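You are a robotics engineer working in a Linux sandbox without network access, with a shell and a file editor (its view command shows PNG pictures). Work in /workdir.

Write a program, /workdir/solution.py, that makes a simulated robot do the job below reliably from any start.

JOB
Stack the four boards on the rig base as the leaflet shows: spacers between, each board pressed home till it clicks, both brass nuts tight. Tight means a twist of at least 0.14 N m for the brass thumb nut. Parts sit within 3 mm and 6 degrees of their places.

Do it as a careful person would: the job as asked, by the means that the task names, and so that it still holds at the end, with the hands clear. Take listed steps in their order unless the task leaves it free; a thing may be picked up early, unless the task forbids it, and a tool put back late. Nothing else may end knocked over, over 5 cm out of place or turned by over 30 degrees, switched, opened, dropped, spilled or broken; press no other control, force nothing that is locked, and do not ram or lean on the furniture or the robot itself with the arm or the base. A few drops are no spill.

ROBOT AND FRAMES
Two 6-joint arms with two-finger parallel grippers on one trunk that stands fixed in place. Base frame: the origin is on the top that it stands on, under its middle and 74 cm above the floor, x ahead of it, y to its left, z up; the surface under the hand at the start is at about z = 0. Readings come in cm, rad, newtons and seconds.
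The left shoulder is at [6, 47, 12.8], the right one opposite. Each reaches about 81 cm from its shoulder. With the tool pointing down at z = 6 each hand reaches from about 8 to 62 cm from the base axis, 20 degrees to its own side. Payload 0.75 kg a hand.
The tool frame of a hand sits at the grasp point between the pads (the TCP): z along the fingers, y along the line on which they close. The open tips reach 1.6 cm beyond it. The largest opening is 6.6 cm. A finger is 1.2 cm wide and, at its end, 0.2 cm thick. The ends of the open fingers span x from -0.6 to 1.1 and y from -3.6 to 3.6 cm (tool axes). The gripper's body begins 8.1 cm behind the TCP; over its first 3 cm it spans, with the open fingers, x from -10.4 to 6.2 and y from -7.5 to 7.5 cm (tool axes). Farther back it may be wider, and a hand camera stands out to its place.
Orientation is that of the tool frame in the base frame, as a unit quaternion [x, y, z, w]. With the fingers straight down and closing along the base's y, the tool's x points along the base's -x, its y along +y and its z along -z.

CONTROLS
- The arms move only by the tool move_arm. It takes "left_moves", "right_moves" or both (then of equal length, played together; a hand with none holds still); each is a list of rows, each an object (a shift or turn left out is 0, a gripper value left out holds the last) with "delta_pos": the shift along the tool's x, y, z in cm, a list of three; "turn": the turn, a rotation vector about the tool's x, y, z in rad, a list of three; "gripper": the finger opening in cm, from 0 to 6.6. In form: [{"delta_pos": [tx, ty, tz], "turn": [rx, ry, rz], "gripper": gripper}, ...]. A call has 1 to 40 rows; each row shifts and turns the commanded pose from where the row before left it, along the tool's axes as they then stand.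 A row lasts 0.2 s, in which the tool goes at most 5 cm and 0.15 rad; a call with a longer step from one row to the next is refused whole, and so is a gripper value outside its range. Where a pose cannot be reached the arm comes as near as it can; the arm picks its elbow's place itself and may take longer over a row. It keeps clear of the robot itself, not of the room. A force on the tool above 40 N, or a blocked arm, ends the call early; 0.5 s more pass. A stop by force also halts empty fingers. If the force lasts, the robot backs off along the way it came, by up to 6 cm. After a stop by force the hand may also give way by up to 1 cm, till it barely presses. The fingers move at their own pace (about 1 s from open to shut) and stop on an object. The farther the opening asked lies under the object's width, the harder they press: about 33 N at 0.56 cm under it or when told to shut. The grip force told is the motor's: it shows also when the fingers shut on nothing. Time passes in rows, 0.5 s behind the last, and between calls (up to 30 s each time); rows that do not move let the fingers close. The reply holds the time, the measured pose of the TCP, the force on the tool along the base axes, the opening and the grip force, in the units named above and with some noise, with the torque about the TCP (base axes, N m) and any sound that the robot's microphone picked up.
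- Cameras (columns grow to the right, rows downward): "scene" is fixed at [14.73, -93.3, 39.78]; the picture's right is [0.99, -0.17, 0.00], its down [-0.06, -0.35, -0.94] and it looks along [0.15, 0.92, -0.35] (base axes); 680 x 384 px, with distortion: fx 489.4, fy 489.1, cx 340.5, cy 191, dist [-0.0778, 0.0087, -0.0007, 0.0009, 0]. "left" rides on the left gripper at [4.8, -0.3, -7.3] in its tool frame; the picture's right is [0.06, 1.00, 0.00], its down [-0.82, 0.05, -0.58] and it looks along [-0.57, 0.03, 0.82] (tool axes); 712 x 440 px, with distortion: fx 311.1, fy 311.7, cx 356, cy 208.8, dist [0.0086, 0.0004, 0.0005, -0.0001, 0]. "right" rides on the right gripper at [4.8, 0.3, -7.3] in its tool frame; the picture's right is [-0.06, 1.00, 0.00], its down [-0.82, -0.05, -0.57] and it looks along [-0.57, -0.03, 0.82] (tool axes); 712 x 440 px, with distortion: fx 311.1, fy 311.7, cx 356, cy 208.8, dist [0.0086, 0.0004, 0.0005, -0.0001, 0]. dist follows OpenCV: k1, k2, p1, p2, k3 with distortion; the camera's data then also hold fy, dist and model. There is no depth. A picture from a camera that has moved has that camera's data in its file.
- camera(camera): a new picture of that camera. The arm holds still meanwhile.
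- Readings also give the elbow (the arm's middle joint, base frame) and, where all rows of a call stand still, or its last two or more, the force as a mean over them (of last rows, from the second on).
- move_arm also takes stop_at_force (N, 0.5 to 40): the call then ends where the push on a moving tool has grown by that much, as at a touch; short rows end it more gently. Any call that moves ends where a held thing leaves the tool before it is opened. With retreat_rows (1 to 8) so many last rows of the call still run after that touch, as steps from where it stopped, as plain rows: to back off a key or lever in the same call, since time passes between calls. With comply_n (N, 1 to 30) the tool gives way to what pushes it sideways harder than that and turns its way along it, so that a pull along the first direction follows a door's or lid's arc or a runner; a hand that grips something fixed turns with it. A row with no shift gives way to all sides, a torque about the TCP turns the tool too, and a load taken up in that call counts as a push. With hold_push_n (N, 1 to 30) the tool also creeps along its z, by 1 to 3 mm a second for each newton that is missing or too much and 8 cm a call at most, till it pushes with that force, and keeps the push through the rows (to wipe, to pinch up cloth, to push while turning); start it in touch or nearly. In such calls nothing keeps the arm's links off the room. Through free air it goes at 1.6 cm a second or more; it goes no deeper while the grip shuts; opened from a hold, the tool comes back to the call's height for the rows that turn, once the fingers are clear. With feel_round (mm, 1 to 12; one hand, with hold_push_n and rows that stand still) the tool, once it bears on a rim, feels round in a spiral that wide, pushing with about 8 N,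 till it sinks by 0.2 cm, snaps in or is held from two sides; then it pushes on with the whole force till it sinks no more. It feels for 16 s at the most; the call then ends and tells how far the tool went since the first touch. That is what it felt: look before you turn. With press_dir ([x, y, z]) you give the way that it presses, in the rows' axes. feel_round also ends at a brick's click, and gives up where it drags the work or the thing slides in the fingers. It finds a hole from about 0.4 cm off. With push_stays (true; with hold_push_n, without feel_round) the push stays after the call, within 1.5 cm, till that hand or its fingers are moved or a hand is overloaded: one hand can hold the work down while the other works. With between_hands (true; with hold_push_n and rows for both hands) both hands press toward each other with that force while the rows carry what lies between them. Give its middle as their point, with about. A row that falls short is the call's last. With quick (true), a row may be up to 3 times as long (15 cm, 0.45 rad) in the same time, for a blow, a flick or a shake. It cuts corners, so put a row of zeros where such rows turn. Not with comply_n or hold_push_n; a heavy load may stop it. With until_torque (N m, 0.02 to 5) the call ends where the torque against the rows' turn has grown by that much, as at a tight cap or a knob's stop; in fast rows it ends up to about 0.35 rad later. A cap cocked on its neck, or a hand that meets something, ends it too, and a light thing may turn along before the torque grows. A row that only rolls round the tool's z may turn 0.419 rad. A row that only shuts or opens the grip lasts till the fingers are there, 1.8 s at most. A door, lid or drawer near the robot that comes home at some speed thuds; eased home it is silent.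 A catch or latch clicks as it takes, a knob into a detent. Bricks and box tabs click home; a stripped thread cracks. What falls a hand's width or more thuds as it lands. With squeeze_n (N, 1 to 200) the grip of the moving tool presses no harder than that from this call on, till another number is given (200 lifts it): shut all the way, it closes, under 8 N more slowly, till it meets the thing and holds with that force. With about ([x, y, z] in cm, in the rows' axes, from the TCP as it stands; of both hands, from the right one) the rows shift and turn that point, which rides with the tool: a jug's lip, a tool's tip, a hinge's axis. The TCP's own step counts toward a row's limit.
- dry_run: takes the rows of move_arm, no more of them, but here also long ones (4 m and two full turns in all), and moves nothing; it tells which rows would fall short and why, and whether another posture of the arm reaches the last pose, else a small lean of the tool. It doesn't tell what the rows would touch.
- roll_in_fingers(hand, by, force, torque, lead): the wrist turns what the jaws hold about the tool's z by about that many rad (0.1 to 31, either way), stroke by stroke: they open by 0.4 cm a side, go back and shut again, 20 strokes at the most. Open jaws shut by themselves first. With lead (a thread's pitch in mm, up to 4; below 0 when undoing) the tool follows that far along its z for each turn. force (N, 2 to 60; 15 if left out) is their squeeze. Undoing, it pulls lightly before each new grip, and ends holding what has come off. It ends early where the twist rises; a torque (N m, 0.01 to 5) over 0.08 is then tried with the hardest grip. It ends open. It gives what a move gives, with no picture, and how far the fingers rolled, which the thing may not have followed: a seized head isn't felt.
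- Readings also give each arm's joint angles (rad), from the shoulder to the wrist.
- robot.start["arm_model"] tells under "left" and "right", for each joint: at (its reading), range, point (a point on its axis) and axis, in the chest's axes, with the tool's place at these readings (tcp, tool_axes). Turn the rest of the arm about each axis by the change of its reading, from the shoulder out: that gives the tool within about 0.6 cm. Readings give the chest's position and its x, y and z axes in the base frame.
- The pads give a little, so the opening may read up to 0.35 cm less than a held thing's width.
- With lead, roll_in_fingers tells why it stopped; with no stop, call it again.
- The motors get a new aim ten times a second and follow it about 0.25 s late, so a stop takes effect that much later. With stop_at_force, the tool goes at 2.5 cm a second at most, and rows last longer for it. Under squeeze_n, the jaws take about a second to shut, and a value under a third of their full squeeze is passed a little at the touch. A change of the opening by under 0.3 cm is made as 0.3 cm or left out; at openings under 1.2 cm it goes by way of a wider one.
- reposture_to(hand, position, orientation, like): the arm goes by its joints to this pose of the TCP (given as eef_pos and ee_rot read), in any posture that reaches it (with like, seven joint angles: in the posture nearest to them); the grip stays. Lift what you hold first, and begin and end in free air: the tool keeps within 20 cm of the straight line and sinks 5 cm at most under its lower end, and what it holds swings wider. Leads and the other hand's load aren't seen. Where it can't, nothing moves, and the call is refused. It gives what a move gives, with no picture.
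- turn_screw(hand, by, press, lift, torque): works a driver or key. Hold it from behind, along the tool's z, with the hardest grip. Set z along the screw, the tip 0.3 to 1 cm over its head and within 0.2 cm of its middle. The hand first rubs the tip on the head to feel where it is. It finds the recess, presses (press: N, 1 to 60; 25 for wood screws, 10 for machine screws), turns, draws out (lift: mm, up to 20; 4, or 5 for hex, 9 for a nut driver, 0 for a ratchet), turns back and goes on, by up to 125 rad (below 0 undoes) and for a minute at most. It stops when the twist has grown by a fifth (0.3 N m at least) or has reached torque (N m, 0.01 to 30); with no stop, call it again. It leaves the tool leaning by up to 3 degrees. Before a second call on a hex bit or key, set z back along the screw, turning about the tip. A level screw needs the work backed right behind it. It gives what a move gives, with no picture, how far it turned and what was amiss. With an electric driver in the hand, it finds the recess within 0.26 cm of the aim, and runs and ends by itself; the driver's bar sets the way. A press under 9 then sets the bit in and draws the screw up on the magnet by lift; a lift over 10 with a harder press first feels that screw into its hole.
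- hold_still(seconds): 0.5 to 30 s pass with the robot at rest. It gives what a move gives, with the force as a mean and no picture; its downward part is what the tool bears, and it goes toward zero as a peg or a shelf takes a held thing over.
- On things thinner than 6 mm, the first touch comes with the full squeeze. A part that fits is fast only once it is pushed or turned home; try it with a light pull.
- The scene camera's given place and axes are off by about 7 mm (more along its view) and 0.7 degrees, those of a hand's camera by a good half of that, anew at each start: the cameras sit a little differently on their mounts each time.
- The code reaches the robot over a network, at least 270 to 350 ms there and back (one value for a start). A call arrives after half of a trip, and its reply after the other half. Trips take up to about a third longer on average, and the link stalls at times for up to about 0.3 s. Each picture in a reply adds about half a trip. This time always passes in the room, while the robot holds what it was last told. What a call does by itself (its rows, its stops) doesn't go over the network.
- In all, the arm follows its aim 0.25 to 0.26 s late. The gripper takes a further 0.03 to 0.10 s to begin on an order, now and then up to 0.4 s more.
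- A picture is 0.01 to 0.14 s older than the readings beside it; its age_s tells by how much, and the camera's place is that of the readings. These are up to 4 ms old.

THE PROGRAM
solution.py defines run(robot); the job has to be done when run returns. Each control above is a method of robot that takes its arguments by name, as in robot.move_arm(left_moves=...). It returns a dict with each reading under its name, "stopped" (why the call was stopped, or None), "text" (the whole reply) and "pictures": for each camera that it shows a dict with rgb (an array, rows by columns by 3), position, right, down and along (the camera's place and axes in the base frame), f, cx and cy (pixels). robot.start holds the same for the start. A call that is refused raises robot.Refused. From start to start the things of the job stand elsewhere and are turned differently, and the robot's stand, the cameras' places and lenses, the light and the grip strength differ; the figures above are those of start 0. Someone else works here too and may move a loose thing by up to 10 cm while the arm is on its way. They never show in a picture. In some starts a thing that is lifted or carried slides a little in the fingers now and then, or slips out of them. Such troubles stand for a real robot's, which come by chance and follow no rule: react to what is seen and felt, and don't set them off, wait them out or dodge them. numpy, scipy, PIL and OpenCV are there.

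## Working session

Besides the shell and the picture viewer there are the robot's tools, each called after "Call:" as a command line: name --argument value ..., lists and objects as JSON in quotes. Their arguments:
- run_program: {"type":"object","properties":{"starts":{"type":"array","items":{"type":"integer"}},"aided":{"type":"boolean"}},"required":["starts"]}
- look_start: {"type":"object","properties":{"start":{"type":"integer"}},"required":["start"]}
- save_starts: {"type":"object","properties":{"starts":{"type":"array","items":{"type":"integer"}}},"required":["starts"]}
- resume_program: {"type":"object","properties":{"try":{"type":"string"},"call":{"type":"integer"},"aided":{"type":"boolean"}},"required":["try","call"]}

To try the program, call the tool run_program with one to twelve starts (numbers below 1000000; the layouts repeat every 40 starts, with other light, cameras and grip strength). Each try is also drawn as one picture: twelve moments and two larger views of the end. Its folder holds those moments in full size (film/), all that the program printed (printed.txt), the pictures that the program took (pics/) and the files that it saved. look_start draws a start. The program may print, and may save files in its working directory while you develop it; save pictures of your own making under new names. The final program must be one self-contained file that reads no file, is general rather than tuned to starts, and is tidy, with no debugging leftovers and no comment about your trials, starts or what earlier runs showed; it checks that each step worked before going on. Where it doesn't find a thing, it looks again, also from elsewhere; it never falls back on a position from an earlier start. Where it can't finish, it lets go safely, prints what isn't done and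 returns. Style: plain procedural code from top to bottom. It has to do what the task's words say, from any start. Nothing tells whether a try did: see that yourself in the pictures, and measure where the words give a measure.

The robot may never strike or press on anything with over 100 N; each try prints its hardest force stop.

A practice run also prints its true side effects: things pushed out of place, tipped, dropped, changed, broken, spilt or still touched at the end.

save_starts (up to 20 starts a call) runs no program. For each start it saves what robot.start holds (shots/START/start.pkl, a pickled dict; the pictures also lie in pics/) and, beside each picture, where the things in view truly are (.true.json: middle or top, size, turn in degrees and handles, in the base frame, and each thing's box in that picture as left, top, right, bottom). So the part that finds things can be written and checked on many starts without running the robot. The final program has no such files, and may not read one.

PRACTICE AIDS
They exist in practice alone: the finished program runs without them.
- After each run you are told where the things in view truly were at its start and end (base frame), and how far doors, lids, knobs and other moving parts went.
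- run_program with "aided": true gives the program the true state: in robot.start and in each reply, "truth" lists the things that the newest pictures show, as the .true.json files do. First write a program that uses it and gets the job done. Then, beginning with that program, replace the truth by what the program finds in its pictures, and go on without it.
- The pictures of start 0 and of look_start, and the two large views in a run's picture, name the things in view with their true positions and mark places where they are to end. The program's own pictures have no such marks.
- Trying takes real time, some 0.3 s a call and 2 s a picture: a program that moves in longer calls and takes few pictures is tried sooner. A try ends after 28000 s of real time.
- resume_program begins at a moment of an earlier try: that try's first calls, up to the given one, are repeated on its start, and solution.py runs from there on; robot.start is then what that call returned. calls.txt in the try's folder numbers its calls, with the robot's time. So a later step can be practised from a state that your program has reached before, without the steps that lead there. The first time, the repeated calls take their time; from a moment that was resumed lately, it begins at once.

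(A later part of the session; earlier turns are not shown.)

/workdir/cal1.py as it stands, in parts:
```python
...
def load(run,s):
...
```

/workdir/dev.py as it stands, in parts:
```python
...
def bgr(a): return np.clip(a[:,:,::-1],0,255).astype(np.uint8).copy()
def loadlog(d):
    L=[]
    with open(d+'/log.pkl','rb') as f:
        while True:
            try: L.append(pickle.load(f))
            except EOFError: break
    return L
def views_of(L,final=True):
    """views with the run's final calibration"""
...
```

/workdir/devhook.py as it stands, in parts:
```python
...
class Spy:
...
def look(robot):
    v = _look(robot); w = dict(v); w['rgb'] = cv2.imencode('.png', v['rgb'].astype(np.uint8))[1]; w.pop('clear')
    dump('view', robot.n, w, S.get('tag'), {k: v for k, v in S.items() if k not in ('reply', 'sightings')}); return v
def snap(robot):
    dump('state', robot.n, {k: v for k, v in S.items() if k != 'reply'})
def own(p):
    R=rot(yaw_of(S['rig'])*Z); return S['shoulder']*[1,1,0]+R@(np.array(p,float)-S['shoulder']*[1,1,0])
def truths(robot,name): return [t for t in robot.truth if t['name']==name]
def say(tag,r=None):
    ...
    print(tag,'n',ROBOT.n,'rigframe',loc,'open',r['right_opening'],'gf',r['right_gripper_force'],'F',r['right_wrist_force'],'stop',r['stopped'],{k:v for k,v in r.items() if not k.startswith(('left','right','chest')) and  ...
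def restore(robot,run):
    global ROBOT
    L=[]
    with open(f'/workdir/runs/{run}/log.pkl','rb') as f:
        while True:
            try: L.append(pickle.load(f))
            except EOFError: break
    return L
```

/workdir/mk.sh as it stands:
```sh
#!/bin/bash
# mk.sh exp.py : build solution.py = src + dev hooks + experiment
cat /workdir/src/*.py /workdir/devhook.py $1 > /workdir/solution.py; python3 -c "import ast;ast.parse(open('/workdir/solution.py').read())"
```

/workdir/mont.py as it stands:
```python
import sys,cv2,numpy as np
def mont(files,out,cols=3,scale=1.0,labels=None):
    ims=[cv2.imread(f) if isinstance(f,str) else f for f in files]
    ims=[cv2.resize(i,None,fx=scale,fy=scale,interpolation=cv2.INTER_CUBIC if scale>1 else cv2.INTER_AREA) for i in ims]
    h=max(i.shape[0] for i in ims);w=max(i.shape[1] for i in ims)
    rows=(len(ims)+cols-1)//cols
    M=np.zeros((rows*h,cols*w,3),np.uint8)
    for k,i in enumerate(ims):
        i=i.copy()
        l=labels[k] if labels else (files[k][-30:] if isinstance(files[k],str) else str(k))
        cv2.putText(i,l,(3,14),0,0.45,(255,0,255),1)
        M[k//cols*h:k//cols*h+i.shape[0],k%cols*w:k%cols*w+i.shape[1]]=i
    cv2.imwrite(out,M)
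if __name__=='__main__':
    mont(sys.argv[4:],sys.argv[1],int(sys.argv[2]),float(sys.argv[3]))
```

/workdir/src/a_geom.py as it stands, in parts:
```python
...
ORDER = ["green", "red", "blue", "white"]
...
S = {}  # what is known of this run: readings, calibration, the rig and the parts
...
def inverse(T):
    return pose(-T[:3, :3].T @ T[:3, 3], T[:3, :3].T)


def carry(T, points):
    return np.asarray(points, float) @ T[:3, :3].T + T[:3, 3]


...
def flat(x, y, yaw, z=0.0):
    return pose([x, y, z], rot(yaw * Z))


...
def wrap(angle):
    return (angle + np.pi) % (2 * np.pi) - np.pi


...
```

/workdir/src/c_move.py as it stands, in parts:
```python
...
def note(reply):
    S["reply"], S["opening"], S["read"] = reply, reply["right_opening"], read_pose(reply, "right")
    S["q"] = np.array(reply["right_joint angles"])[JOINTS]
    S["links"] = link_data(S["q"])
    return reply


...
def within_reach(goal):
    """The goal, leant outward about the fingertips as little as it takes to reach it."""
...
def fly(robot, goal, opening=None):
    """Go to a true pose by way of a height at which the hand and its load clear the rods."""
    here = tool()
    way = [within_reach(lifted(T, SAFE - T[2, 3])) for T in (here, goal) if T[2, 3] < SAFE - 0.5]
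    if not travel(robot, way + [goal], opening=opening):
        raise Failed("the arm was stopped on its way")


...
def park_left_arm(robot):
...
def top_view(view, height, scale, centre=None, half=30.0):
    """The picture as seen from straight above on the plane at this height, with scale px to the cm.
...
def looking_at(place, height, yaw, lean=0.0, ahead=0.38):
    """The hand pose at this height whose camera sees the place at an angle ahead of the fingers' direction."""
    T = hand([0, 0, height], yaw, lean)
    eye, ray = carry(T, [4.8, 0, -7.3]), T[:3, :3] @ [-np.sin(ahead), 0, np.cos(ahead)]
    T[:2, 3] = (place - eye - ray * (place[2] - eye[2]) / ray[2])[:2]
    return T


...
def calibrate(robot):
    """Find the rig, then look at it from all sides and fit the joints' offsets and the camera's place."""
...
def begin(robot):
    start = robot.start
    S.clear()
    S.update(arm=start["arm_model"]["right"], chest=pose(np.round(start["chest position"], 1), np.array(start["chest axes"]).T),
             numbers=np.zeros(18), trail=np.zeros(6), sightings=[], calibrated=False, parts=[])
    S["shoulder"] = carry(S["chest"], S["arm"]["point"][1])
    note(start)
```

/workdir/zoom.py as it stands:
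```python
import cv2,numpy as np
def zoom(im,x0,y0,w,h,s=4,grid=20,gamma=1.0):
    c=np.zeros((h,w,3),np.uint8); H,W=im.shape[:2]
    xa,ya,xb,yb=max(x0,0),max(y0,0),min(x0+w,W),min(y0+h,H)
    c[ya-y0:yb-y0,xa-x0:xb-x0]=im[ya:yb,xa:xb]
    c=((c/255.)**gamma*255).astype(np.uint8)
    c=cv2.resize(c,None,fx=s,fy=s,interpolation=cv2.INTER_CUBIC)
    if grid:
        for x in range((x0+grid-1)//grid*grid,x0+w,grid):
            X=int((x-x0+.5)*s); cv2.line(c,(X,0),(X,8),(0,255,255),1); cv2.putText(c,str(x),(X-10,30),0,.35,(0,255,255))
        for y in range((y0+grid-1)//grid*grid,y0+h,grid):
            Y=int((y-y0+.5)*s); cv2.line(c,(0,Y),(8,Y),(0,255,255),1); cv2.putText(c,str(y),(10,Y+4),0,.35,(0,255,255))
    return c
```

View /workdir/tmp/m1.png

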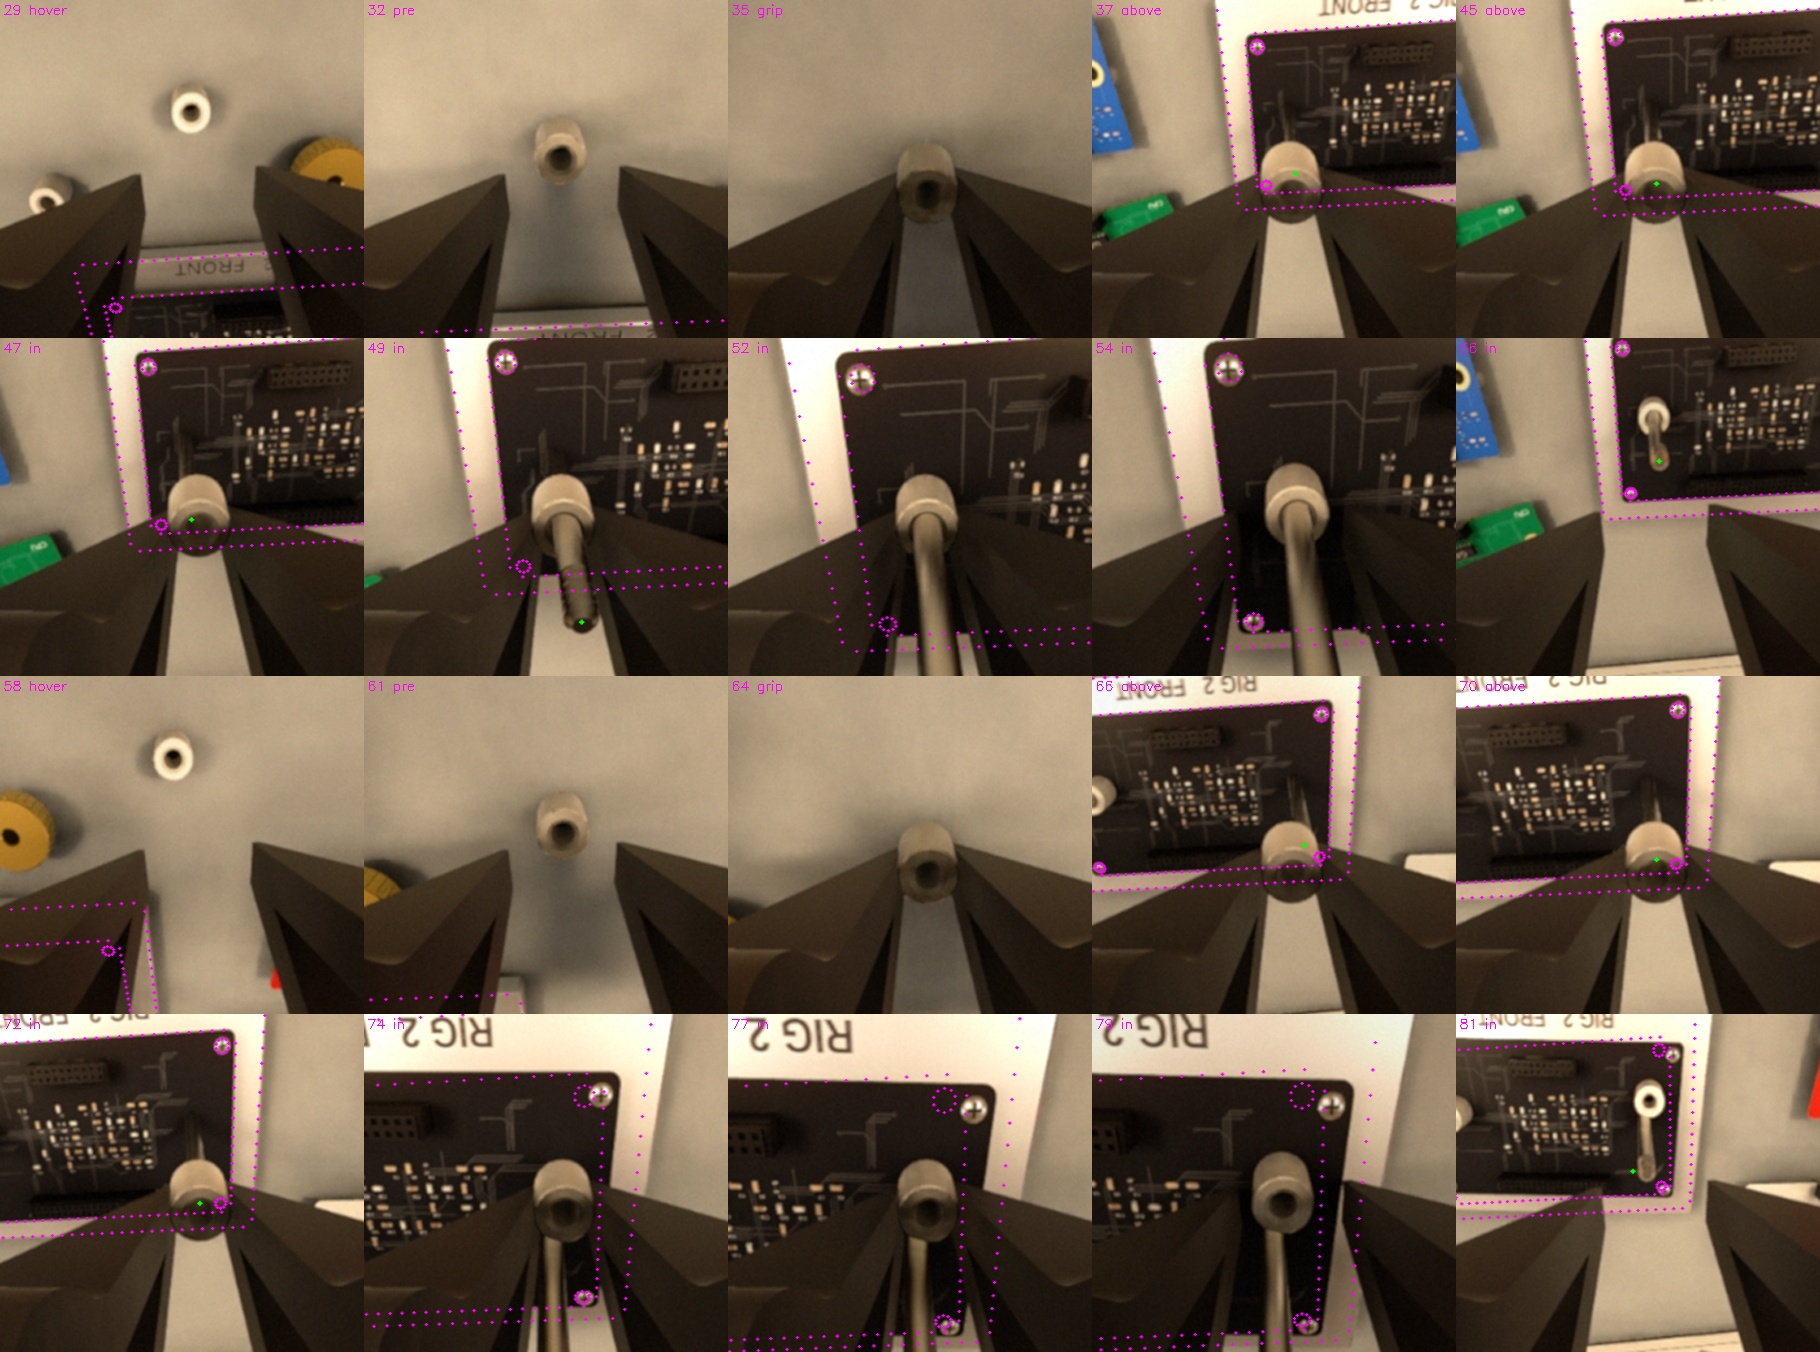

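```bash
cd /workdir
sed -n '1,5p;26,36p' runs/009_start0/calls.txt | cut -c1-200; ls runs/009_start0; cat > tmp/t7.py <<'E'
exec(open('dev.py').read())
ims=[]
for r in ('008_start0','008_start25'):
    V=views_of(loadlog('runs/'+r))
    for i in (1,6,8,19,20):
        v=V[i]; im,valid,c=top_view(v,1.5,10,[30,-18],26); im[~valid]=0; ims.append(bgr(im))
mont(ims,'tmp/m1.png',4,.9)
E
python3 tmp/t7.py
```

```text
1 2.3 s move_arm
2 7.1 s hold_still
3 7.5 s camera
4 9.8 s move_arm
5 10.2 s camera
26 52.5 s move_arm
27 52.9 s camera
28 56.6 s move_arm
29 56.9 s camera
30 58.7 s move_arm
31 60.0 s move_arm
32 60.3 s camera
33 61.9 s move_arm
34 63.3 s move_arm
35 63.7 s camera
36 66.5 s move_arm
calls.txt
film
film.png
log.pkl
pics
printed.txt
solution.py
```

View /workdir/tmp/m1.png

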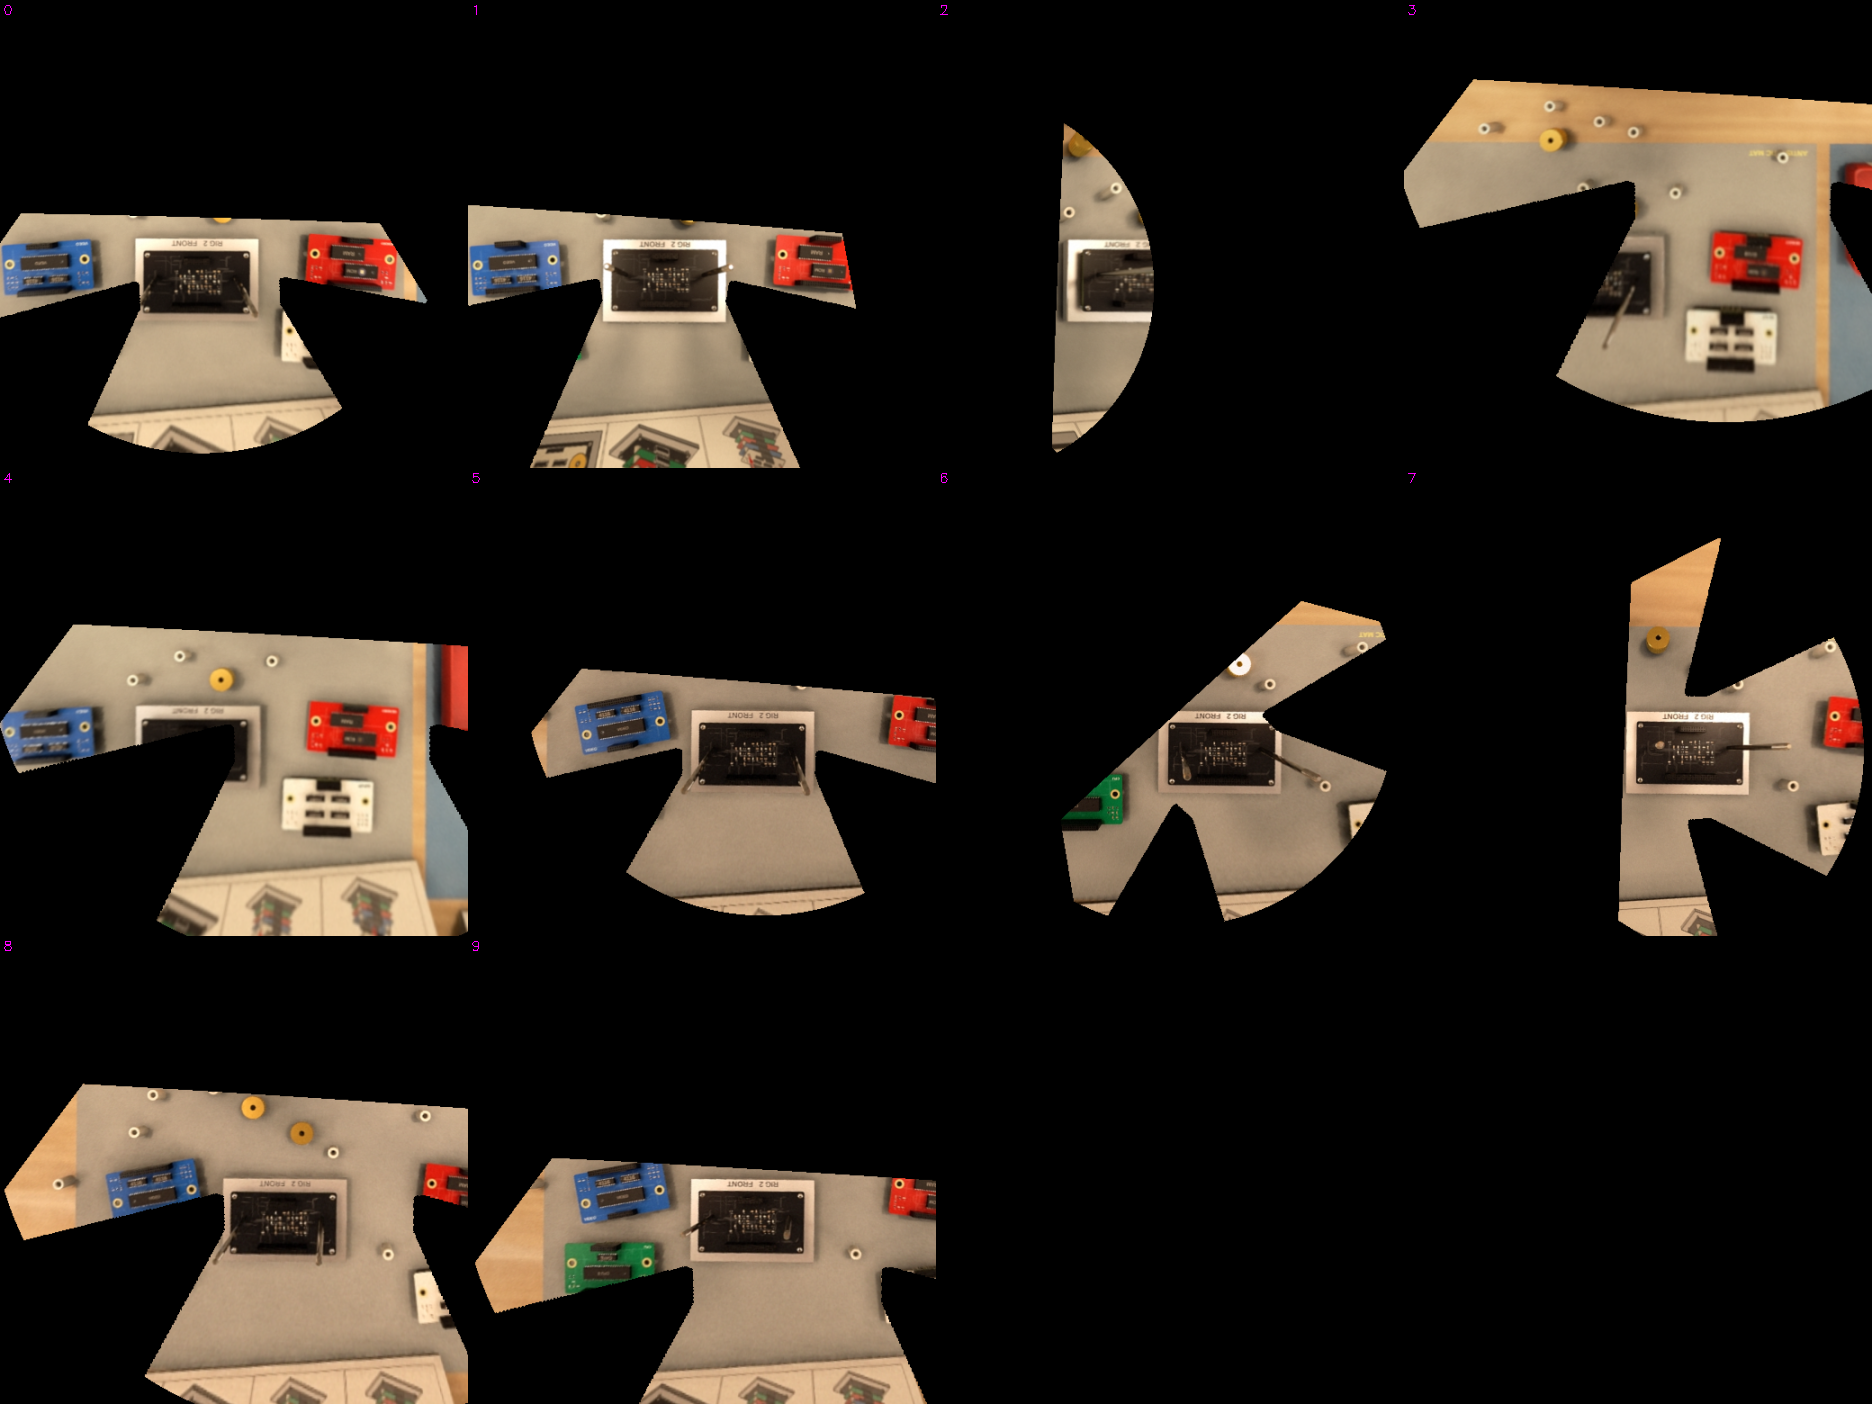

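```bash
cd /workdir; python3 - <<'E'
p='/workdir/devhook.py'; s=open(p).read()
a=s.index("def own(p):"); b=s.index("def truths")
s=s[:a]+'''def tie(robot):
    t=truths(robot,'rig base')[0]; S['own']=S['rig']@inverse(flat(*t['centre'][:2],np.radians(t['yaw']+90)))
def own(p): return carry(S['own'],p)
'''+s[b:]
a=s.index("def restore(")
s=s[:a]+'''def restore(robot,run,n):
    global ROBOT
    robot=ROBOT=Spy(robot); robot.n=n
    with open(f'/workdir/runs/{run}/log.pkl','rb') as f:
        while True:
            try: e=pickle.load(f)
            except EOFError: break
            if e[1]>n: break
            if e[0]=='state': S.update(e[2]); st=e
            if e[0]=='view': S.update(e[4])
            if e[0]=='call' and 'right_eef_pos' in e[4]: last=e[4]
            if e[0]=='call' and e[4].get('truth'): robot.truth=e[4]['truth']
    note(last); snap(robot); return robot
'''
open(p,'w').write(s)
E
cat > exp/e3.py <<'E'
def run(robot):
    global ROBOT
    robot=ROBOT=Spy(robot); begin(robot); park_left_arm(robot); T={}
    def keep():
        for t in robot.truth: T[(t['name'],tuple(t['centre']))]=t
    keep(); S['tag']='cal'; calibrate(robot); tie(robot); snap(robot)
    S['tag']='survey'
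    for x,y in [(40,-34),(32,-34),(24,-36),(15,-32),(15,-8),(24,-8),(32,-6),(40,-6)]:
        fly(robot,within_reach(looking_at(np.array([x,y,1.5]),24,0,ahead=.17))); look(robot); keep()
    sp=sorted([t for t in T.values() if t['name']=='nylon spacer'],key=lambda t:t['centre'][0])
    S['tag']='hover'
    for k,t in enumerate([sp[0],sp[1],sp[4],sp[-1]]+[t for t in T.values() if t['name']=='brass thumb nut']):
        p=own(t['centre']); yaw=[.3,1.2,-.5][k%3]
        try: fly(robot,within_reach(looking_at(p,7.5,yaw,ahead=.2)),2.6 if k<4 else 4); look(robot)
        except Failed as e: print(e,t)
    S['tag']='board'
    for c in ORDER:
        for t in T.values():
            if t['name']==c+' rig board':
                p=own(t['centre']); yaw=wrap(np.radians(t['yaw']+90)*2)/2+np.pi/2
                try: fly(robot,within_reach(looking_at(p,8,yaw,ahead=.42)),6.6); look(robot)
                except Failed as e: print(e,t)
    S['truth']=list(T.values()); snap(robot)
E
./mk.sh exp/e3.py
```

```text
(no output)
```

Call:
run_program --starts '[1,3,9,14,19,27,36,38]' --aided true

```text
start 1: the program ran to its end; ended at 112 s after 64 calls; force stops 0; side effects: none; picture: runs/010_start1/film.png
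truly, at the start (base frame, cm): nylon spacer middle [23.7, -26.5, 0.8], turned -57.0 degrees; nylon spacer middle [26.8, -22.6, 0.8], turned -101.0 degrees; nylon spacer middle [15.4, -19.8, 0.8], turned -123.0 degrees; nylon spacer middle [18.7, -34.0, 0.8], turned -76.0 degrees; nylon spacer middle [27.3, -6.3, 0.8], turned -83.0 degrees; nylon spacer middle [24.7, -38.8, 0.8], turned 152.0 degrees; nylon spacer middle [24.2, -1.7, 0.8], turned 99.0 degrees; nylon spacer middle [20.4, -37.7, 0.8], turned -97.0 degrees; green rig board middle [43.1, -37.1, 1.1], turned 48.0 degrees; red rig board middle [34.6, -5.3, 1.1], turned -70.0 degrees; blue rig board middle [32.6, -38.4, 1.1], turned -88.0 degrees; white rig board middle [44.2, -2.5, 1.1], turned -99.0 degrees; brass thumb nut middle [26.3, -17.9, 0.9], turned -106.0 degrees; brass thumb nut middle [20.8, -19.6, 0.9], turned -84.0 degrees; red tray middle [28.3, 11.4, 1.3], turned -90.0 degrees; thumb nut middle [28.0, 21.8, 11.4], turned -90.0 degrees
truly, at the end (base frame, cm): nylon spacer middle [23.7, -26.5, 0.8], turned -57.0 degrees; nylon spacer middle [26.8, -22.6, 0.8], turned -101.0 degrees; nylon spacer middle [18.7, -34.0, 0.8], turned -76.0 degrees; nylon spacer middle [27.3, -6.3, 0.8], turned -83.0 degrees; nylon spacer middle [24.7, -38.8, 0.8], turned 152.0 degrees; nylon spacer middle [24.2, -1.7, 0.8], turned 99.0 degrees; nylon spacer middle [20.4, -37.7, 0.8], turned -97.0 degrees; green rig board middle [43.1, -37.1, 1.1], turned 48.0 degrees; red rig board middle [34.6, -5.3, 1.1], turned -70.0 degrees; blue rig board middle [32.6, -38.4, 1.1], turned -88.0 degrees; white rig board middle [44.2, -2.5, 1.1], turned -99.0 degrees; brass thumb nut middle [26.3, -17.9, 0.9], turned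 -106.0 degrees; brass thumb nut middle [20.8, -19.6, 0.9], turned -84.0 degrees; rig base middle [35.5, -22.0, 4.8], turned -90.0 degrees; red tray middle [28.3, 11.4, 1.3], turned -90.0 degrees; thumb nut middle [28.0, 21.8, 11.4], turned -90.0 degrees

start 3: the program ran to its end; ended at 127 s after 63 calls; force stops 0; side effects: none; picture: runs/010_start3/film.png
truly, at the start (base frame, cm): nylon spacer middle [24.1, -33.2, 0.8], turned -101.0 degrees; nylon spacer middle [31.2, -32.7, 0.8], turned -124.0 degrees; green rig board middle [37.4, -40.4, 1.1], turned -80.0 degrees; red rig board middle [28.9, -5.1, 1.1], turned -86.0 degrees; blue rig board middle [27.1, -40.8, 1.1], turned -90.0 degrees; white rig board middle [38.8, -6.7, 1.1], turned -91.0 degrees; brass thumb nut middle [21.8, -17.7, 0.9], turned -65.0 degrees; brass thumb nut middle [21.8, -24.0, 0.9], turned -88.0 degrees; thumb nut middle [23.0, 36.2, 11.4], turned -90.0 degrees; cage lid middle [23.0, 29.0, 11.5], turned -90.0 degrees; card stand middle [22.0, 44.0, 2.2], turned -90.0 degrees; leaflet middle [59.0, 29.0, 13.3], turned -90.0 degrees; rig base middle [30.5, -22.0, 4.8], turned -90.0 degrees; card cage middle [23.0, 29.0, 5.8], turned -90.0 degrees; thumb nut middle [23.0, 21.8, 11.4], turned -90.0 degrees; black cartridge middle [22.0, -67.6, 0.9], turned -84.0 degrees
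truly, at the end (base frame, cm): nylon spacer middle [23.0, 3.1, 0.8], turned 173.0 degrees; green rig board middle [37.4, -40.4, 1.1], turned -80.0 degrees; red rig board middle [28.9, -5.1, 1.1], turned -86.0 degrees; blue rig board middle [27.1, -40.8, 1.1], turned -90.0 degrees; white rig board middle [38.8, -6.7, 1.1], turned -91.0 degrees; brass thumb nut middle [21.8, -17.7, 0.9], turned -65.0 degrees; brass thumb nut middle [21.8, -24.0, 0.9], turned -88.0 degrees; rig base middle [30.5, -22.0, 4.8], turned -90.0 degrees; leaflet middle [57.9, -18.0, 13.3], turned -94.0 degrees; thumb nut middle [23.0, 36.2, 11.4], turned -90.0 degrees; red tray middle [23.3, 11.4, 1.3], turned -90.0 degrees; cage lid middle [23.0, 29.0, 11.5], turned -90.0 degrees; card stand middle [22.0, 44.0, 2.2], turned -90.0 degrees; leaflet middle [59.0, 29.0, 13.3], turned -90.0 degrees; card cage middle [23.0, 29.0, 5.8], turned -90.0 degrees; thumb nut middle [23.0, 21.8, 11.4], turned -90.0 degrees

start 9: the program crashed; ended at 52 s after 27 calls; force stops 0; side effects: none; picture: runs/010_start9/film.png
truly, at the start (base frame, cm): nylon spacer middle [35.6, -31.7, 0.8], turned -108.0 degrees; nylon spacer middle [28.0, -35.4, 0.8], turned -102.0 degrees; green rig board middle [46.3, -36.7, 1.1], turned -83.0 degrees; red rig board middle [32.8, -3.2, 1.1], turned -81.0 degrees; blue rig board middle [35.2, -41.0, 1.1], turned -67.0 degrees; white rig board middle [44.0, -5.0, 1.1], turned 159.0 degrees; brass thumb nut middle [23.7, -20.9, 0.9], turned 123.0 degrees; brass thumb nut middle [25.8, -26.2, 0.9], turned -85.0 degrees; thumb nut middle [28.0, 36.2, 11.4], turned -90.0 degrees; processor card middle [28.0, 33.2, 6.6], turned -90.0 degrees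; card stand middle [27.0, 44.0, 2.2], turned -90.0 degrees; cage lid middle [28.0, 29.0, 11.5], turned -90.0 degrees; new card middle [28.0, 30.4, 6.6], turned -90.0 degrees; program card middle [28.0, 27.6, 6.6], turned -90.0 degrees; card cage middle [28.0, 29.0, 5.8], turned -90.0 degrees; serial card middle [28.0, 24.8, 6.6], turned -90.0 degrees
truly, at the end (base frame, cm): nylon spacer middle [27.9, -20.1, 0.8], turned -77.0 degrees; nylon spacer middle [19.9, -22.1, 0.8], turned -84.0 degrees; nylon spacer middle [22.5, -14.8, 0.8], turned -62.0 degrees; nylon spacer middle [21.3, -25.4, 0.8], turned -61.0 degrees; nylon spacer middle [25.5, -13.8, 0.8], turned -72.0 degrees; nylon spacer middle [35.6, -31.7, 0.8], turned -108.0 degrees; nylon spacer middle [17.0, -5.6, 0.8], turned -81.0 degrees; green rig board middle [46.3, -36.7, 1.1], turned -83.0 degrees; red rig board middle [32.8, -3.2, 1.1], turned -81.0 degrees; blue rig board middle [35.2, -41.0, 1.1], turned -67.0 degrees; white rig board middle [44.0, -5.0, 1.1], turned 159.0 degrees; brass thumb nut middle [23.7, -20.9, 0.9], turned 123.0 degrees; brass thumb nut middle [25.8, -26.2, 0.9], turned -85.0 degrees; thumb nut middle [28.0, 36.2, 11.4], turned -90.0 degrees; processor card middle [28.0, 33.2, 6.6], turned -90.0 degrees; card stand middle [27.0, 44.0, 2.2], turned -90.0 degrees
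Traceback (most recent call last):
  File "solution.py", line 583, in run
    keep(); S['tag']='cal'; calibrate(robot); tie(robot); snap(robot)
                                              ~~~^^^^^^^
  File "solution.py", line 559, in tie
    t=truths(robot,'rig base')[0]; S['own']=S['rig']@inverse(flat(*t['centre'][:2],np.radians(t['yaw']+90)))
      ~~~~~~~~~~~~~~~~~~~~~~~~^^^
IndexError: list index out of range

start 14: the program crashed; ended at 71 s after 41 calls; force stops 0; side effects: none; picture: runs/010_start14/film.png
truly, at the start (base frame, cm): nylon spacer middle [24.2, -13.6, 0.8], turned 129.0 degrees; nylon spacer middle [21.5, -32.3, 0.8], turned -97.0 degrees; nylon spacer middle [18.6, -10.0, 0.8], turned -93.0 degrees; nylon spacer middle [28.1, -29.3, 0.8], turned -112.0 degrees; nylon spacer middle [12.7, -18.9, 0.8], turned -114.0 degrees; nylon spacer middle [18.8, -37.4, 0.8], turned -109.0 degrees; nylon spacer middle [38.1, 6.1, 0.8], turned -88.0 degrees; nylon spacer middle [38.2, -31.8, 0.8], turned -105.0 degrees; green rig board middle [41.4, -42.2, 1.1], turned -87.0 degrees; red rig board middle [34.4, -5.7, 1.1], turned -78.0 degrees; blue rig board middle [32.8, -39.5, 1.1], turned -84.0 degrees; white rig board middle [42.8, -4.2, 1.1], turned -90.0 degrees; brass thumb nut middle [26.5, -19.0, 0.9], turned 17.0 degrees; brass thumb nut middle [23.6, -26.6, 0.9], turned -150.0 degrees; thumb nut middle [28.0, 21.8, 11.4], turned -90.0 degrees; red tray middle [28.3, 11.4, 1.3], turned -90.0 degrees
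truly, at the end (base frame, cm): nylon spacer middle [24.2, -13.6, 0.8], turned 129.0 degrees; nylon spacer middle [21.5, -32.3, 0.8], turned -97.0 degrees; nylon spacer middle [18.6, -10.0, 0.8], turned -93.0 degrees; nylon spacer middle [28.1, -29.3, 0.8], turned -112.0 degrees; nylon spacer middle [12.7, -18.9, 0.8], turned -114.0 degrees; nylon spacer middle [38.1, 6.1, 0.8], turned -88.0 degrees; nylon spacer middle [38.2, -31.8, 0.8], turned -105.0 degrees; green rig board middle [41.4, -42.2, 1.1], turned -87.0 degrees; red rig board middle [34.4, -5.7, 1.1], turned -78.0 degrees; blue rig board middle [32.8, -39.5, 1.1], turned -84.0 degrees; white rig board middle [42.8, -4.2, 1.1], turned -90.0 degrees; brass thumb nut middle [26.5, -19.0, 0.9], turned 17.0 degrees; brass thumb nut middle [23.6, -26.6, 0.9], turned -150.0 degrees; thumb nut middle [28.0, 21.8, 11.4], turned -90.0 degrees; red tray middle [28.3, 11.4, 1.3], turned -90.0 degrees; serial card middle [28.0, 24.8, 6.6], turned -90.0 degrees
Traceback (most recent call last):
  File "solution.py", line 586, in run
    fly(robot,within_reach(looking_at(np.array([x,y,1.5]),24,0,ahead=.17))); look(robot); keep()
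    ~~~^^^^^^^^^^^^^^^^^^^^^^^^^^^^^^^^^^^^^^^^^^^^^^^^^^^^^^^^^^^^^^^^^^^^
  File "solution.py", line 347, in fly
    raise Failed("the arm was stopped on its way")
<run_path>.Failed: the arm was stopped on its way

start 19: the program crashed; ended at 44 s after 23 calls; force stops 1, the hardest at 40 N; side effects: none; picture: runs/010_start19/film.png
truly, at the start (base frame, cm): nylon spacer middle [27.8, -11.2, 0.8], turned -114.0 degrees; nylon spacer middle [17.4, -16.7, 0.8], turned 83.0 degrees; nylon spacer middle [16.5, -6.1, 0.8], turned -78.0 degrees; nylon spacer middle [34.1, -22.1, 0.8], turned -97.0 degrees; nylon spacer middle [22.7, 3.7, 0.8], turned -57.0 degrees; nylon spacer middle [23.1, -28.1, 0.8], turned -66.0 degrees; nylon spacer middle [20.0, -0.6, 0.8], turned -52.0 degrees; nylon spacer middle [24.9, -36.1, 0.8], turned 76.0 degrees; green rig board middle [42.1, -26.7, 1.1], turned -91.0 degrees; red rig board middle [32.9, 4.9, 1.1], turned -86.0 degrees; blue rig board middle [33.8, -31.4, 1.1], turned -79.0 degrees; white rig board middle [41.1, 4.6, 1.1], turned -89.0 degrees; brass thumb nut middle [23.1, -14.5, 0.9], turned -114.0 degrees; brass thumb nut middle [18.4, -11.7, 0.9], turned 1.0 degrees; rig base middle [35.5, -12.0, 4.8], turned -90.0 degrees; black cartridge middle [27.0, -57.6, 0.9], turned -84.0 degrees
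truly, at the end (base frame, cm): nylon spacer middle [27.8, -11.2, 0.8], turned -114.0 degrees; nylon spacer middle [17.4, -16.7, 0.8], turned 83.0 degrees; nylon spacer middle [16.5, -6.1, 0.8], turned -78.0 degrees; nylon spacer middle [34.1, -22.1, 0.8], turned -97.0 degrees; nylon spacer middle [22.7, 3.7, 0.8], turned -57.0 degrees; nylon spacer middle [23.1, -28.1, 0.8], turned -66.0 degrees; nylon spacer middle [20.0, -0.6, 0.8], turned -52.0 degrees; nylon spacer middle [24.9, -36.1, 0.8], turned 76.0 degrees; green rig board middle [42.1, -26.7, 1.1], turned -91.0 degrees; red rig board middle [32.9, 4.9, 1.1], turned -86.0 degrees; blue rig board middle [33.8, -31.4, 1.1], turned -79.0 degrees; white rig board middle [41.1, 4.6, 1.1], turned -89.0 degrees; brass thumb nut middle [23.1, -14.5, 0.9], turned -114.0 degrees; brass thumb nut middle [18.4, -11.7, 0.9], turned 1.0 degrees; rig base middle [35.5, -12.0, 4.8], turned -90.0 degrees; leaflet middle [58.9, -6.9, 13.3], turned -83.0 degrees
Traceback (most recent call last):
  File "solution.py", line 583, in run
    keep(); S['tag']='cal'; calibrate(robot); tie(robot); snap(robot)
                            ~~~~~~~~~^^^^^^^
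  File "solution.py", line 514, in calibrate
    fly(robot, goal)
    ~~~^^^^^^^^^^^^^
  File "solution.py", line 347, in fly
    raise Failed("the arm was stopped on its way")
<run_path>.Failed: the arm was stopped on its way

start 27: the program crashed; ended at 51 s after 25 calls; force stops 1, the hardest at 40 N; side effects: none; picture: runs/010_start27/film.png
truly, at the start (base frame, cm): nylon spacer middle [18.1, -13.2, 0.8], turned -116.0 degrees; nylon spacer middle [27.6, -22.7, 0.8], turned -123.0 degrees; nylon spacer middle [17.1, -7.9, 0.8], turned -117.0 degrees; nylon spacer middle [17.4, -24.9, 0.8], turned 171.0 degrees; nylon spacer middle [22.2, 6.7, 0.8], turned 64.0 degrees; nylon spacer middle [13.7, -20.4, 0.8], turned -61.0 degrees; nylon spacer middle [23.5, -1.9, 0.8], turned -110.0 degrees; green rig board middle [45.1, -25.5, 1.1], turned -87.0 degrees; red rig board middle [34.2, 4.9, 1.1], turned -86.0 degrees; blue rig board middle [33.5, -32.8, 1.1], turned -120.0 degrees; white rig board middle [42.0, 5.5, 1.1], turned -94.0 degrees; brass thumb nut middle [25.7, -7.9, 0.9], turned -94.0 degrees; brass thumb nut middle [26.4, -12.3, 0.9], turned -95.0 degrees; rig base middle [35.5, -12.0, 4.8], turned -90.0 degrees; black cartridge middle [27.0, -57.6, 0.9], turned -84.0 degrees; red tray middle [28.3, 21.4, 1.3], turned -90.0 degrees
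truly, at the end (base frame, cm): nylon spacer middle [18.1, -13.2, 0.8], turned -116.0 degrees; nylon spacer middle [27.6, -22.7, 0.8], turned -123.0 degrees; nylon spacer middle [17.1, -7.9, 0.8], turned -117.0 degrees; nylon spacer middle [17.4, -24.9, 0.8], turned 171.0 degrees; nylon spacer middle [22.2, 6.7, 0.8], turned 64.0 degrees; nylon spacer middle [13.7, -20.4, 0.8], turned -61.0 degrees; nylon spacer middle [23.5, -1.9, 0.8], turned -110.0 degrees; green rig board middle [45.1, -25.5, 1.1], turned -87.0 degrees; red rig board middle [34.2, 4.9, 1.1], turned -86.0 degrees; blue rig board middle [33.5, -32.8, 1.1], turned -120.0 degrees; white rig board middle [42.0, 5.5, 1.1], turned -94.0 degrees; brass thumb nut middle [25.7, -7.9, 0.9], turned -94.0 degrees; brass thumb nut middle [26.4, -12.3, 0.9], turned -95.0 degrees; rig base middle [35.5, -12.0, 4.8], turned -90.0 degrees; red tray middle [28.3, 21.4, 1.3], turned -90.0 degrees; thumb nut middle [28.0, 31.8, 11.4], turned -90.0 degrees
Traceback (most recent call last):
  File "solution.py", line 583, in run
    keep(); S['tag']='cal'; calibrate(robot); tie(robot); snap(robot)
                            ~~~~~~~~~^^^^^^^
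  File "solution.py", line 514, in calibrate
    fly(robot, goal)
    ~~~^^^^^^^^^^^^^
  File "solution.py", line 347, in fly
    raise Failed("the arm was stopped on its way")
<run_path>.Failed: the arm was stopped on its way

start 36: the program ran to its end; ended at 123 s after 63 calls; force stops 1, the hardest at 40 N; side effects: none; picture: runs/010_start36/film.png
truly, at the start (base frame, cm): nylon spacer middle [17.2, -10.6, 0.8], turned -54.0 degrees; nylon spacer middle [16.1, -29.0, 0.8], turned -82.0 degrees; nylon spacer middle [12.7, -11.7, 0.8], turned -111.0 degrees; nylon spacer middle [12.8, -31.0, 0.8], turned -65.0 degrees; nylon spacer middle [21.6, -4.6, 0.8], turned -142.0 degrees; nylon spacer middle [18.8, -32.7, 0.8], turned -111.0 degrees; nylon spacer middle [14.2, -5.9, 0.8], turned -133.0 degrees; nylon spacer middle [22.2, -32.0, 0.8], turned -100.0 degrees; green rig board middle [37.0, -39.5, 1.1], turned -83.0 degrees; red rig board middle [27.9, -3.8, 1.1], turned -90.0 degrees; blue rig board middle [28.3, -36.1, 1.1], turned -97.0 degrees; white rig board middle [36.2, -4.8, 1.1], turned -87.0 degrees; brass thumb nut middle [14.9, -23.9, 0.9], turned 137.0 degrees; brass thumb nut middle [20.9, -18.6, 0.9], turned -33.0 degrees; red tray middle [23.3, 11.4, 1.3], turned -90.0 degrees; rig base middle [30.5, -22.0, 4.8], turned -90.0 degrees
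truly, at the end (base frame, cm): nylon spacer middle [17.2, -10.6, 0.8], turned -54.0 degrees; nylon spacer middle [16.1, -29.0, 0.8], turned -82.0 degrees; nylon spacer middle [12.7, -11.7, 0.8], turned -111.0 degrees; nylon spacer middle [12.8, -31.0, 0.8], turned -65.0 degrees; nylon spacer middle [21.6, -4.6, 0.8], turned -142.0 degrees; nylon spacer middle [18.8, -32.7, 0.8], turned -111.0 degrees; nylon spacer middle [14.2, -5.9, 0.8], turned -133.0 degrees; nylon spacer middle [22.2, -32.0, 0.8], turned -100.0 degrees; green rig board middle [37.0, -39.5, 1.1], turned -83.0 degrees; red rig board middle [27.9, -3.8, 1.1], turned -90.0 degrees; blue rig board middle [28.3, -36.1, 1.1], turned -97.0 degrees; white rig board middle [36.2, -4.8, 1.1], turned -87.0 degrees; brass thumb nut middle [14.9, -23.9, 0.9], turned 137.0 degrees; brass thumb nut middle [20.9, -18.6, 0.9], turned -33.0 degrees; rig base middle [30.5, -22.0, 4.8], turned -90.0 degrees; red tray middle [23.3, 11.4, 1.3], turned -90.0 degrees
the arm was stopped on its way {'name': 'nylon spacer', 'centre': [12.7, -11.7, 0.8], 'size': [1.1, 1.1, 1.5], 'yaw': -111.0, 'tilt': 0, 'foot_top_z': [0.0, 1.5]}

start 38: the program ran to its end; ended at 126 s after 63 calls; force stops 0; side effects: none; picture: runs/010_start38/film.png
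truly, at the start (base frame, cm): nylon spacer middle [12.1, -23.9, 0.8], turned -39.0 degrees; nylon spacer middle [16.7, -27.6, 0.8], turned -102.0 degrees; nylon spacer middle [17.1, -14.9, 0.8], turned -82.0 degrees; nylon spacer middle [21.6, -31.9, 0.8], turned -98.0 degrees; nylon spacer middle [16.6, -2.8, 0.8], turned -102.0 degrees; nylon spacer middle [22.1, -28.3, 0.8], turned -67.0 degrees; nylon spacer middle [20.8, -7.9, 0.8], turned -59.0 degrees; nylon spacer middle [31.3, -47.2, 0.8], turned -79.0 degrees; green rig board middle [37.0, -40.3, 1.1], turned -87.0 degrees; red rig board middle [27.2, -4.3, 1.1], turned -92.0 degrees; blue rig board middle [27.2, -39.3, 1.1], turned -97.0 degrees; white rig board middle [37.7, -7.8, 1.1], turned -83.0 degrees; brass thumb nut middle [16.3, -19.4, 0.9], turned -77.0 degrees; brass thumb nut middle [21.6, -21.9, 0.9], turned -87.0 degrees; thumb nut middle [23.0, 36.2, 11.4], turned -90.0 degrees; cage lid middle [23.0, 29.0, 11.5], turned -90.0 degrees
truly, at the end (base frame, cm): nylon spacer middle [12.1, -23.9, 0.8], turned -39.0 degrees; nylon spacer middle [16.7, -27.6, 0.8], turned -102.0 degrees; nylon spacer middle [17.1, -14.9, 0.8], turned -82.0 degrees; nylon spacer middle [21.6, -31.9, 0.8], turned -98.0 degrees; nylon spacer middle [16.6, -2.8, 0.8], turned -102.0 degrees; nylon spacer middle [22.1, -28.3, 0.8], turned -67.0 degrees; nylon spacer middle [20.8, -7.9, 0.8], turned -59.0 degrees; nylon spacer middle [31.3, -47.2, 0.8], turned -79.0 degrees; green rig board middle [37.0, -40.3, 1.1], turned -87.0 degrees; red rig board middle [27.2, -4.3, 1.1], turned -92.0 degrees; blue rig board middle [27.2, -39.3, 1.1], turned -97.0 degrees; white rig board middle [37.7, -7.8, 1.1], turned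 -83.0 degrees; brass thumb nut middle [16.3, -19.4, 0.9], turned -77.0 degrees; brass thumb nut middle [21.6, -21.9, 0.9], turned -87.0 degrees; rig base middle [30.5, -22.0, 4.8], turned -90.0 degrees; leaflet middle [55.4, -18.6, 13.3], turned -99.0 degrees
```

```bash
cd /workdir; cat > tmp/t8.py <<'E'
exec(open('dev.py').read())
for s in (14,19,27,36):
    L=[e for e in loadlog(f'runs/010_start{s}') if e[0]=='call' and 'right_eef_pos' in e[4]]
    for i,e in enumerate(L):
        if e[4]['stopped']:
            print(s,e[1],e[4]['stopped'],'rows',len(e[3]['right_moves']),'\n from',L[i-1][4]['right_eef_pos'],L[i-1][4]['right_joint angles'],'\n at',e[4]['right_eef_pos'],e[4]['right_joint angles'],e[4]['right_wrist_force'],'left',e[4]['left_eef_pos'])
            print(' max step',max(np.linalg.norm(r.get('delta_pos',[0])) for r in e[3]['right_moves']),max(np.linalg.norm(r.get('turn',[0])) for r in e[3]['right_moves']))
            print([l for l in e[4]['text'].split('\n') if not l.startswith(('left_','right_','chest'))])
E
python3 tmp/t8.py
```

```text
14 41 stopped in row 5 (left hand): the arm was blocked; the commanded pose is now the measured one rows 5 
 from [20.79, -6.69, 24.28] [1.213, 0.241, 0.0, 1.206, 0.016, 1.682, 1.218] 
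 at [29.69, -5.72, 23.42] [1.045, 0.45, 0.0, 0.915, 0.012, 1.787, 1.079] [9.3, 13.0, 4.7] left [34.36, 4.41, 24.35]
 max step 3.332176048857656 0.01808117175481247
['clock: 71.0', "right joints allow a turn about the tool's z of: [1.92, -4.014]", 'stops so far: 1', 'stopped in row 5 (left hand): the arm was blocked; the commanded pose is now the measured one']
19 23 stopped in row 11 (left hand): the force on the tool passed its limit at 40 N (the readings are from after the stop); the commanded pose is now the measured one rows 16 
 from [37.68, -14.04, 14.1] [0.789, 0.379, 0.0, 1.34, 0.04, 1.452, -1.822] 
 at [37.59, -12.19, 13.69] [0.929, 0.538, 0.0, 1.122, -0.225, 1.665, -1.075] [9.2, 11.9, 2.3] left [29.1, 1.53, 24.67]
 max step 0.42107647734663006 0.09507663038971853
['clock: 43.4', 'right hand out of reach, approached as far as the arm can: row 11 (row 11: the arm would meet the other arm; short by 0.4 cm and 0.087 rad)', "right joints allow a turn about the tool's z of: [4.014, -1.92]", 'the right forearm leant on something, up to 18 N', 'stops so far: 1, the hardest at 40 N', 'stopped in row 11 (left hand): the force on the tool passed its limit at 40 N (the readings are from after the stop); the commanded pose is now the measured one']
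27 25 stopped in row 10 (right hand): the force on the tool passed its limit at 40 N (the readings are from after the stop) (hand on the other arm); the commanded pose is now the measured one rows 14 
 from [36.81, -11.26, 14.1] [0.951, 0.522, 0.0, 1.133, -0.22, 1.642, -1.108] 
 at [30.07, -10.92, 17.37] [0.988, 0.466, 0.0, 1.117, -0.012, 1.834, -0.431] [-4.1, -6.2, -3.5] left [37.0, 5.46, 24.6]
 max step 1.351676216936995 0.11904782816943132
['clock: 50.4', "right joints allow a turn about the tool's z of: [3.491, -2.618]", 'the right wrist leant on something, up to 5 N', 'stops so far: 1, the hardest at 40 N', 'stopped in row 10 (right hand): the force on the tool passed its limit at 40 N (the readings are from after the stop) (hand on the other arm); the commanded pose is now the measured one']
36 45 stopped in row 8 (right hand): the force on the tool passed its limit at 40 N (the readings are from after the stop) (hand on the other arm); the commanded pose is now the measured one rows 9 
 from [24.55, -7.16, 23.88] [1.15, 0.302, 0.0, 1.129, -0.031, 1.73, 1.112] 
 at [21.32, -9.95, 15.35] [1.232, 0.066, 0.0, 1.751, -0.115, 1.173, 1.117] [-0.9, -3.0, -2.6] left [26.91, -1.02, 17.28]
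 max step 3.6172476480471443 0.06670955044707491
['clock: 76.8', "right joints allow a turn about the tool's z of: [1.92, -4.189]", 'stops so far: 1, the hardest at 40 N', 'stopped in row 8 (right hand): the force on the tool passed its limit at 40 N (the readings are from after the stop) (hand on the other arm); the commanded pose is now the measured one']
```

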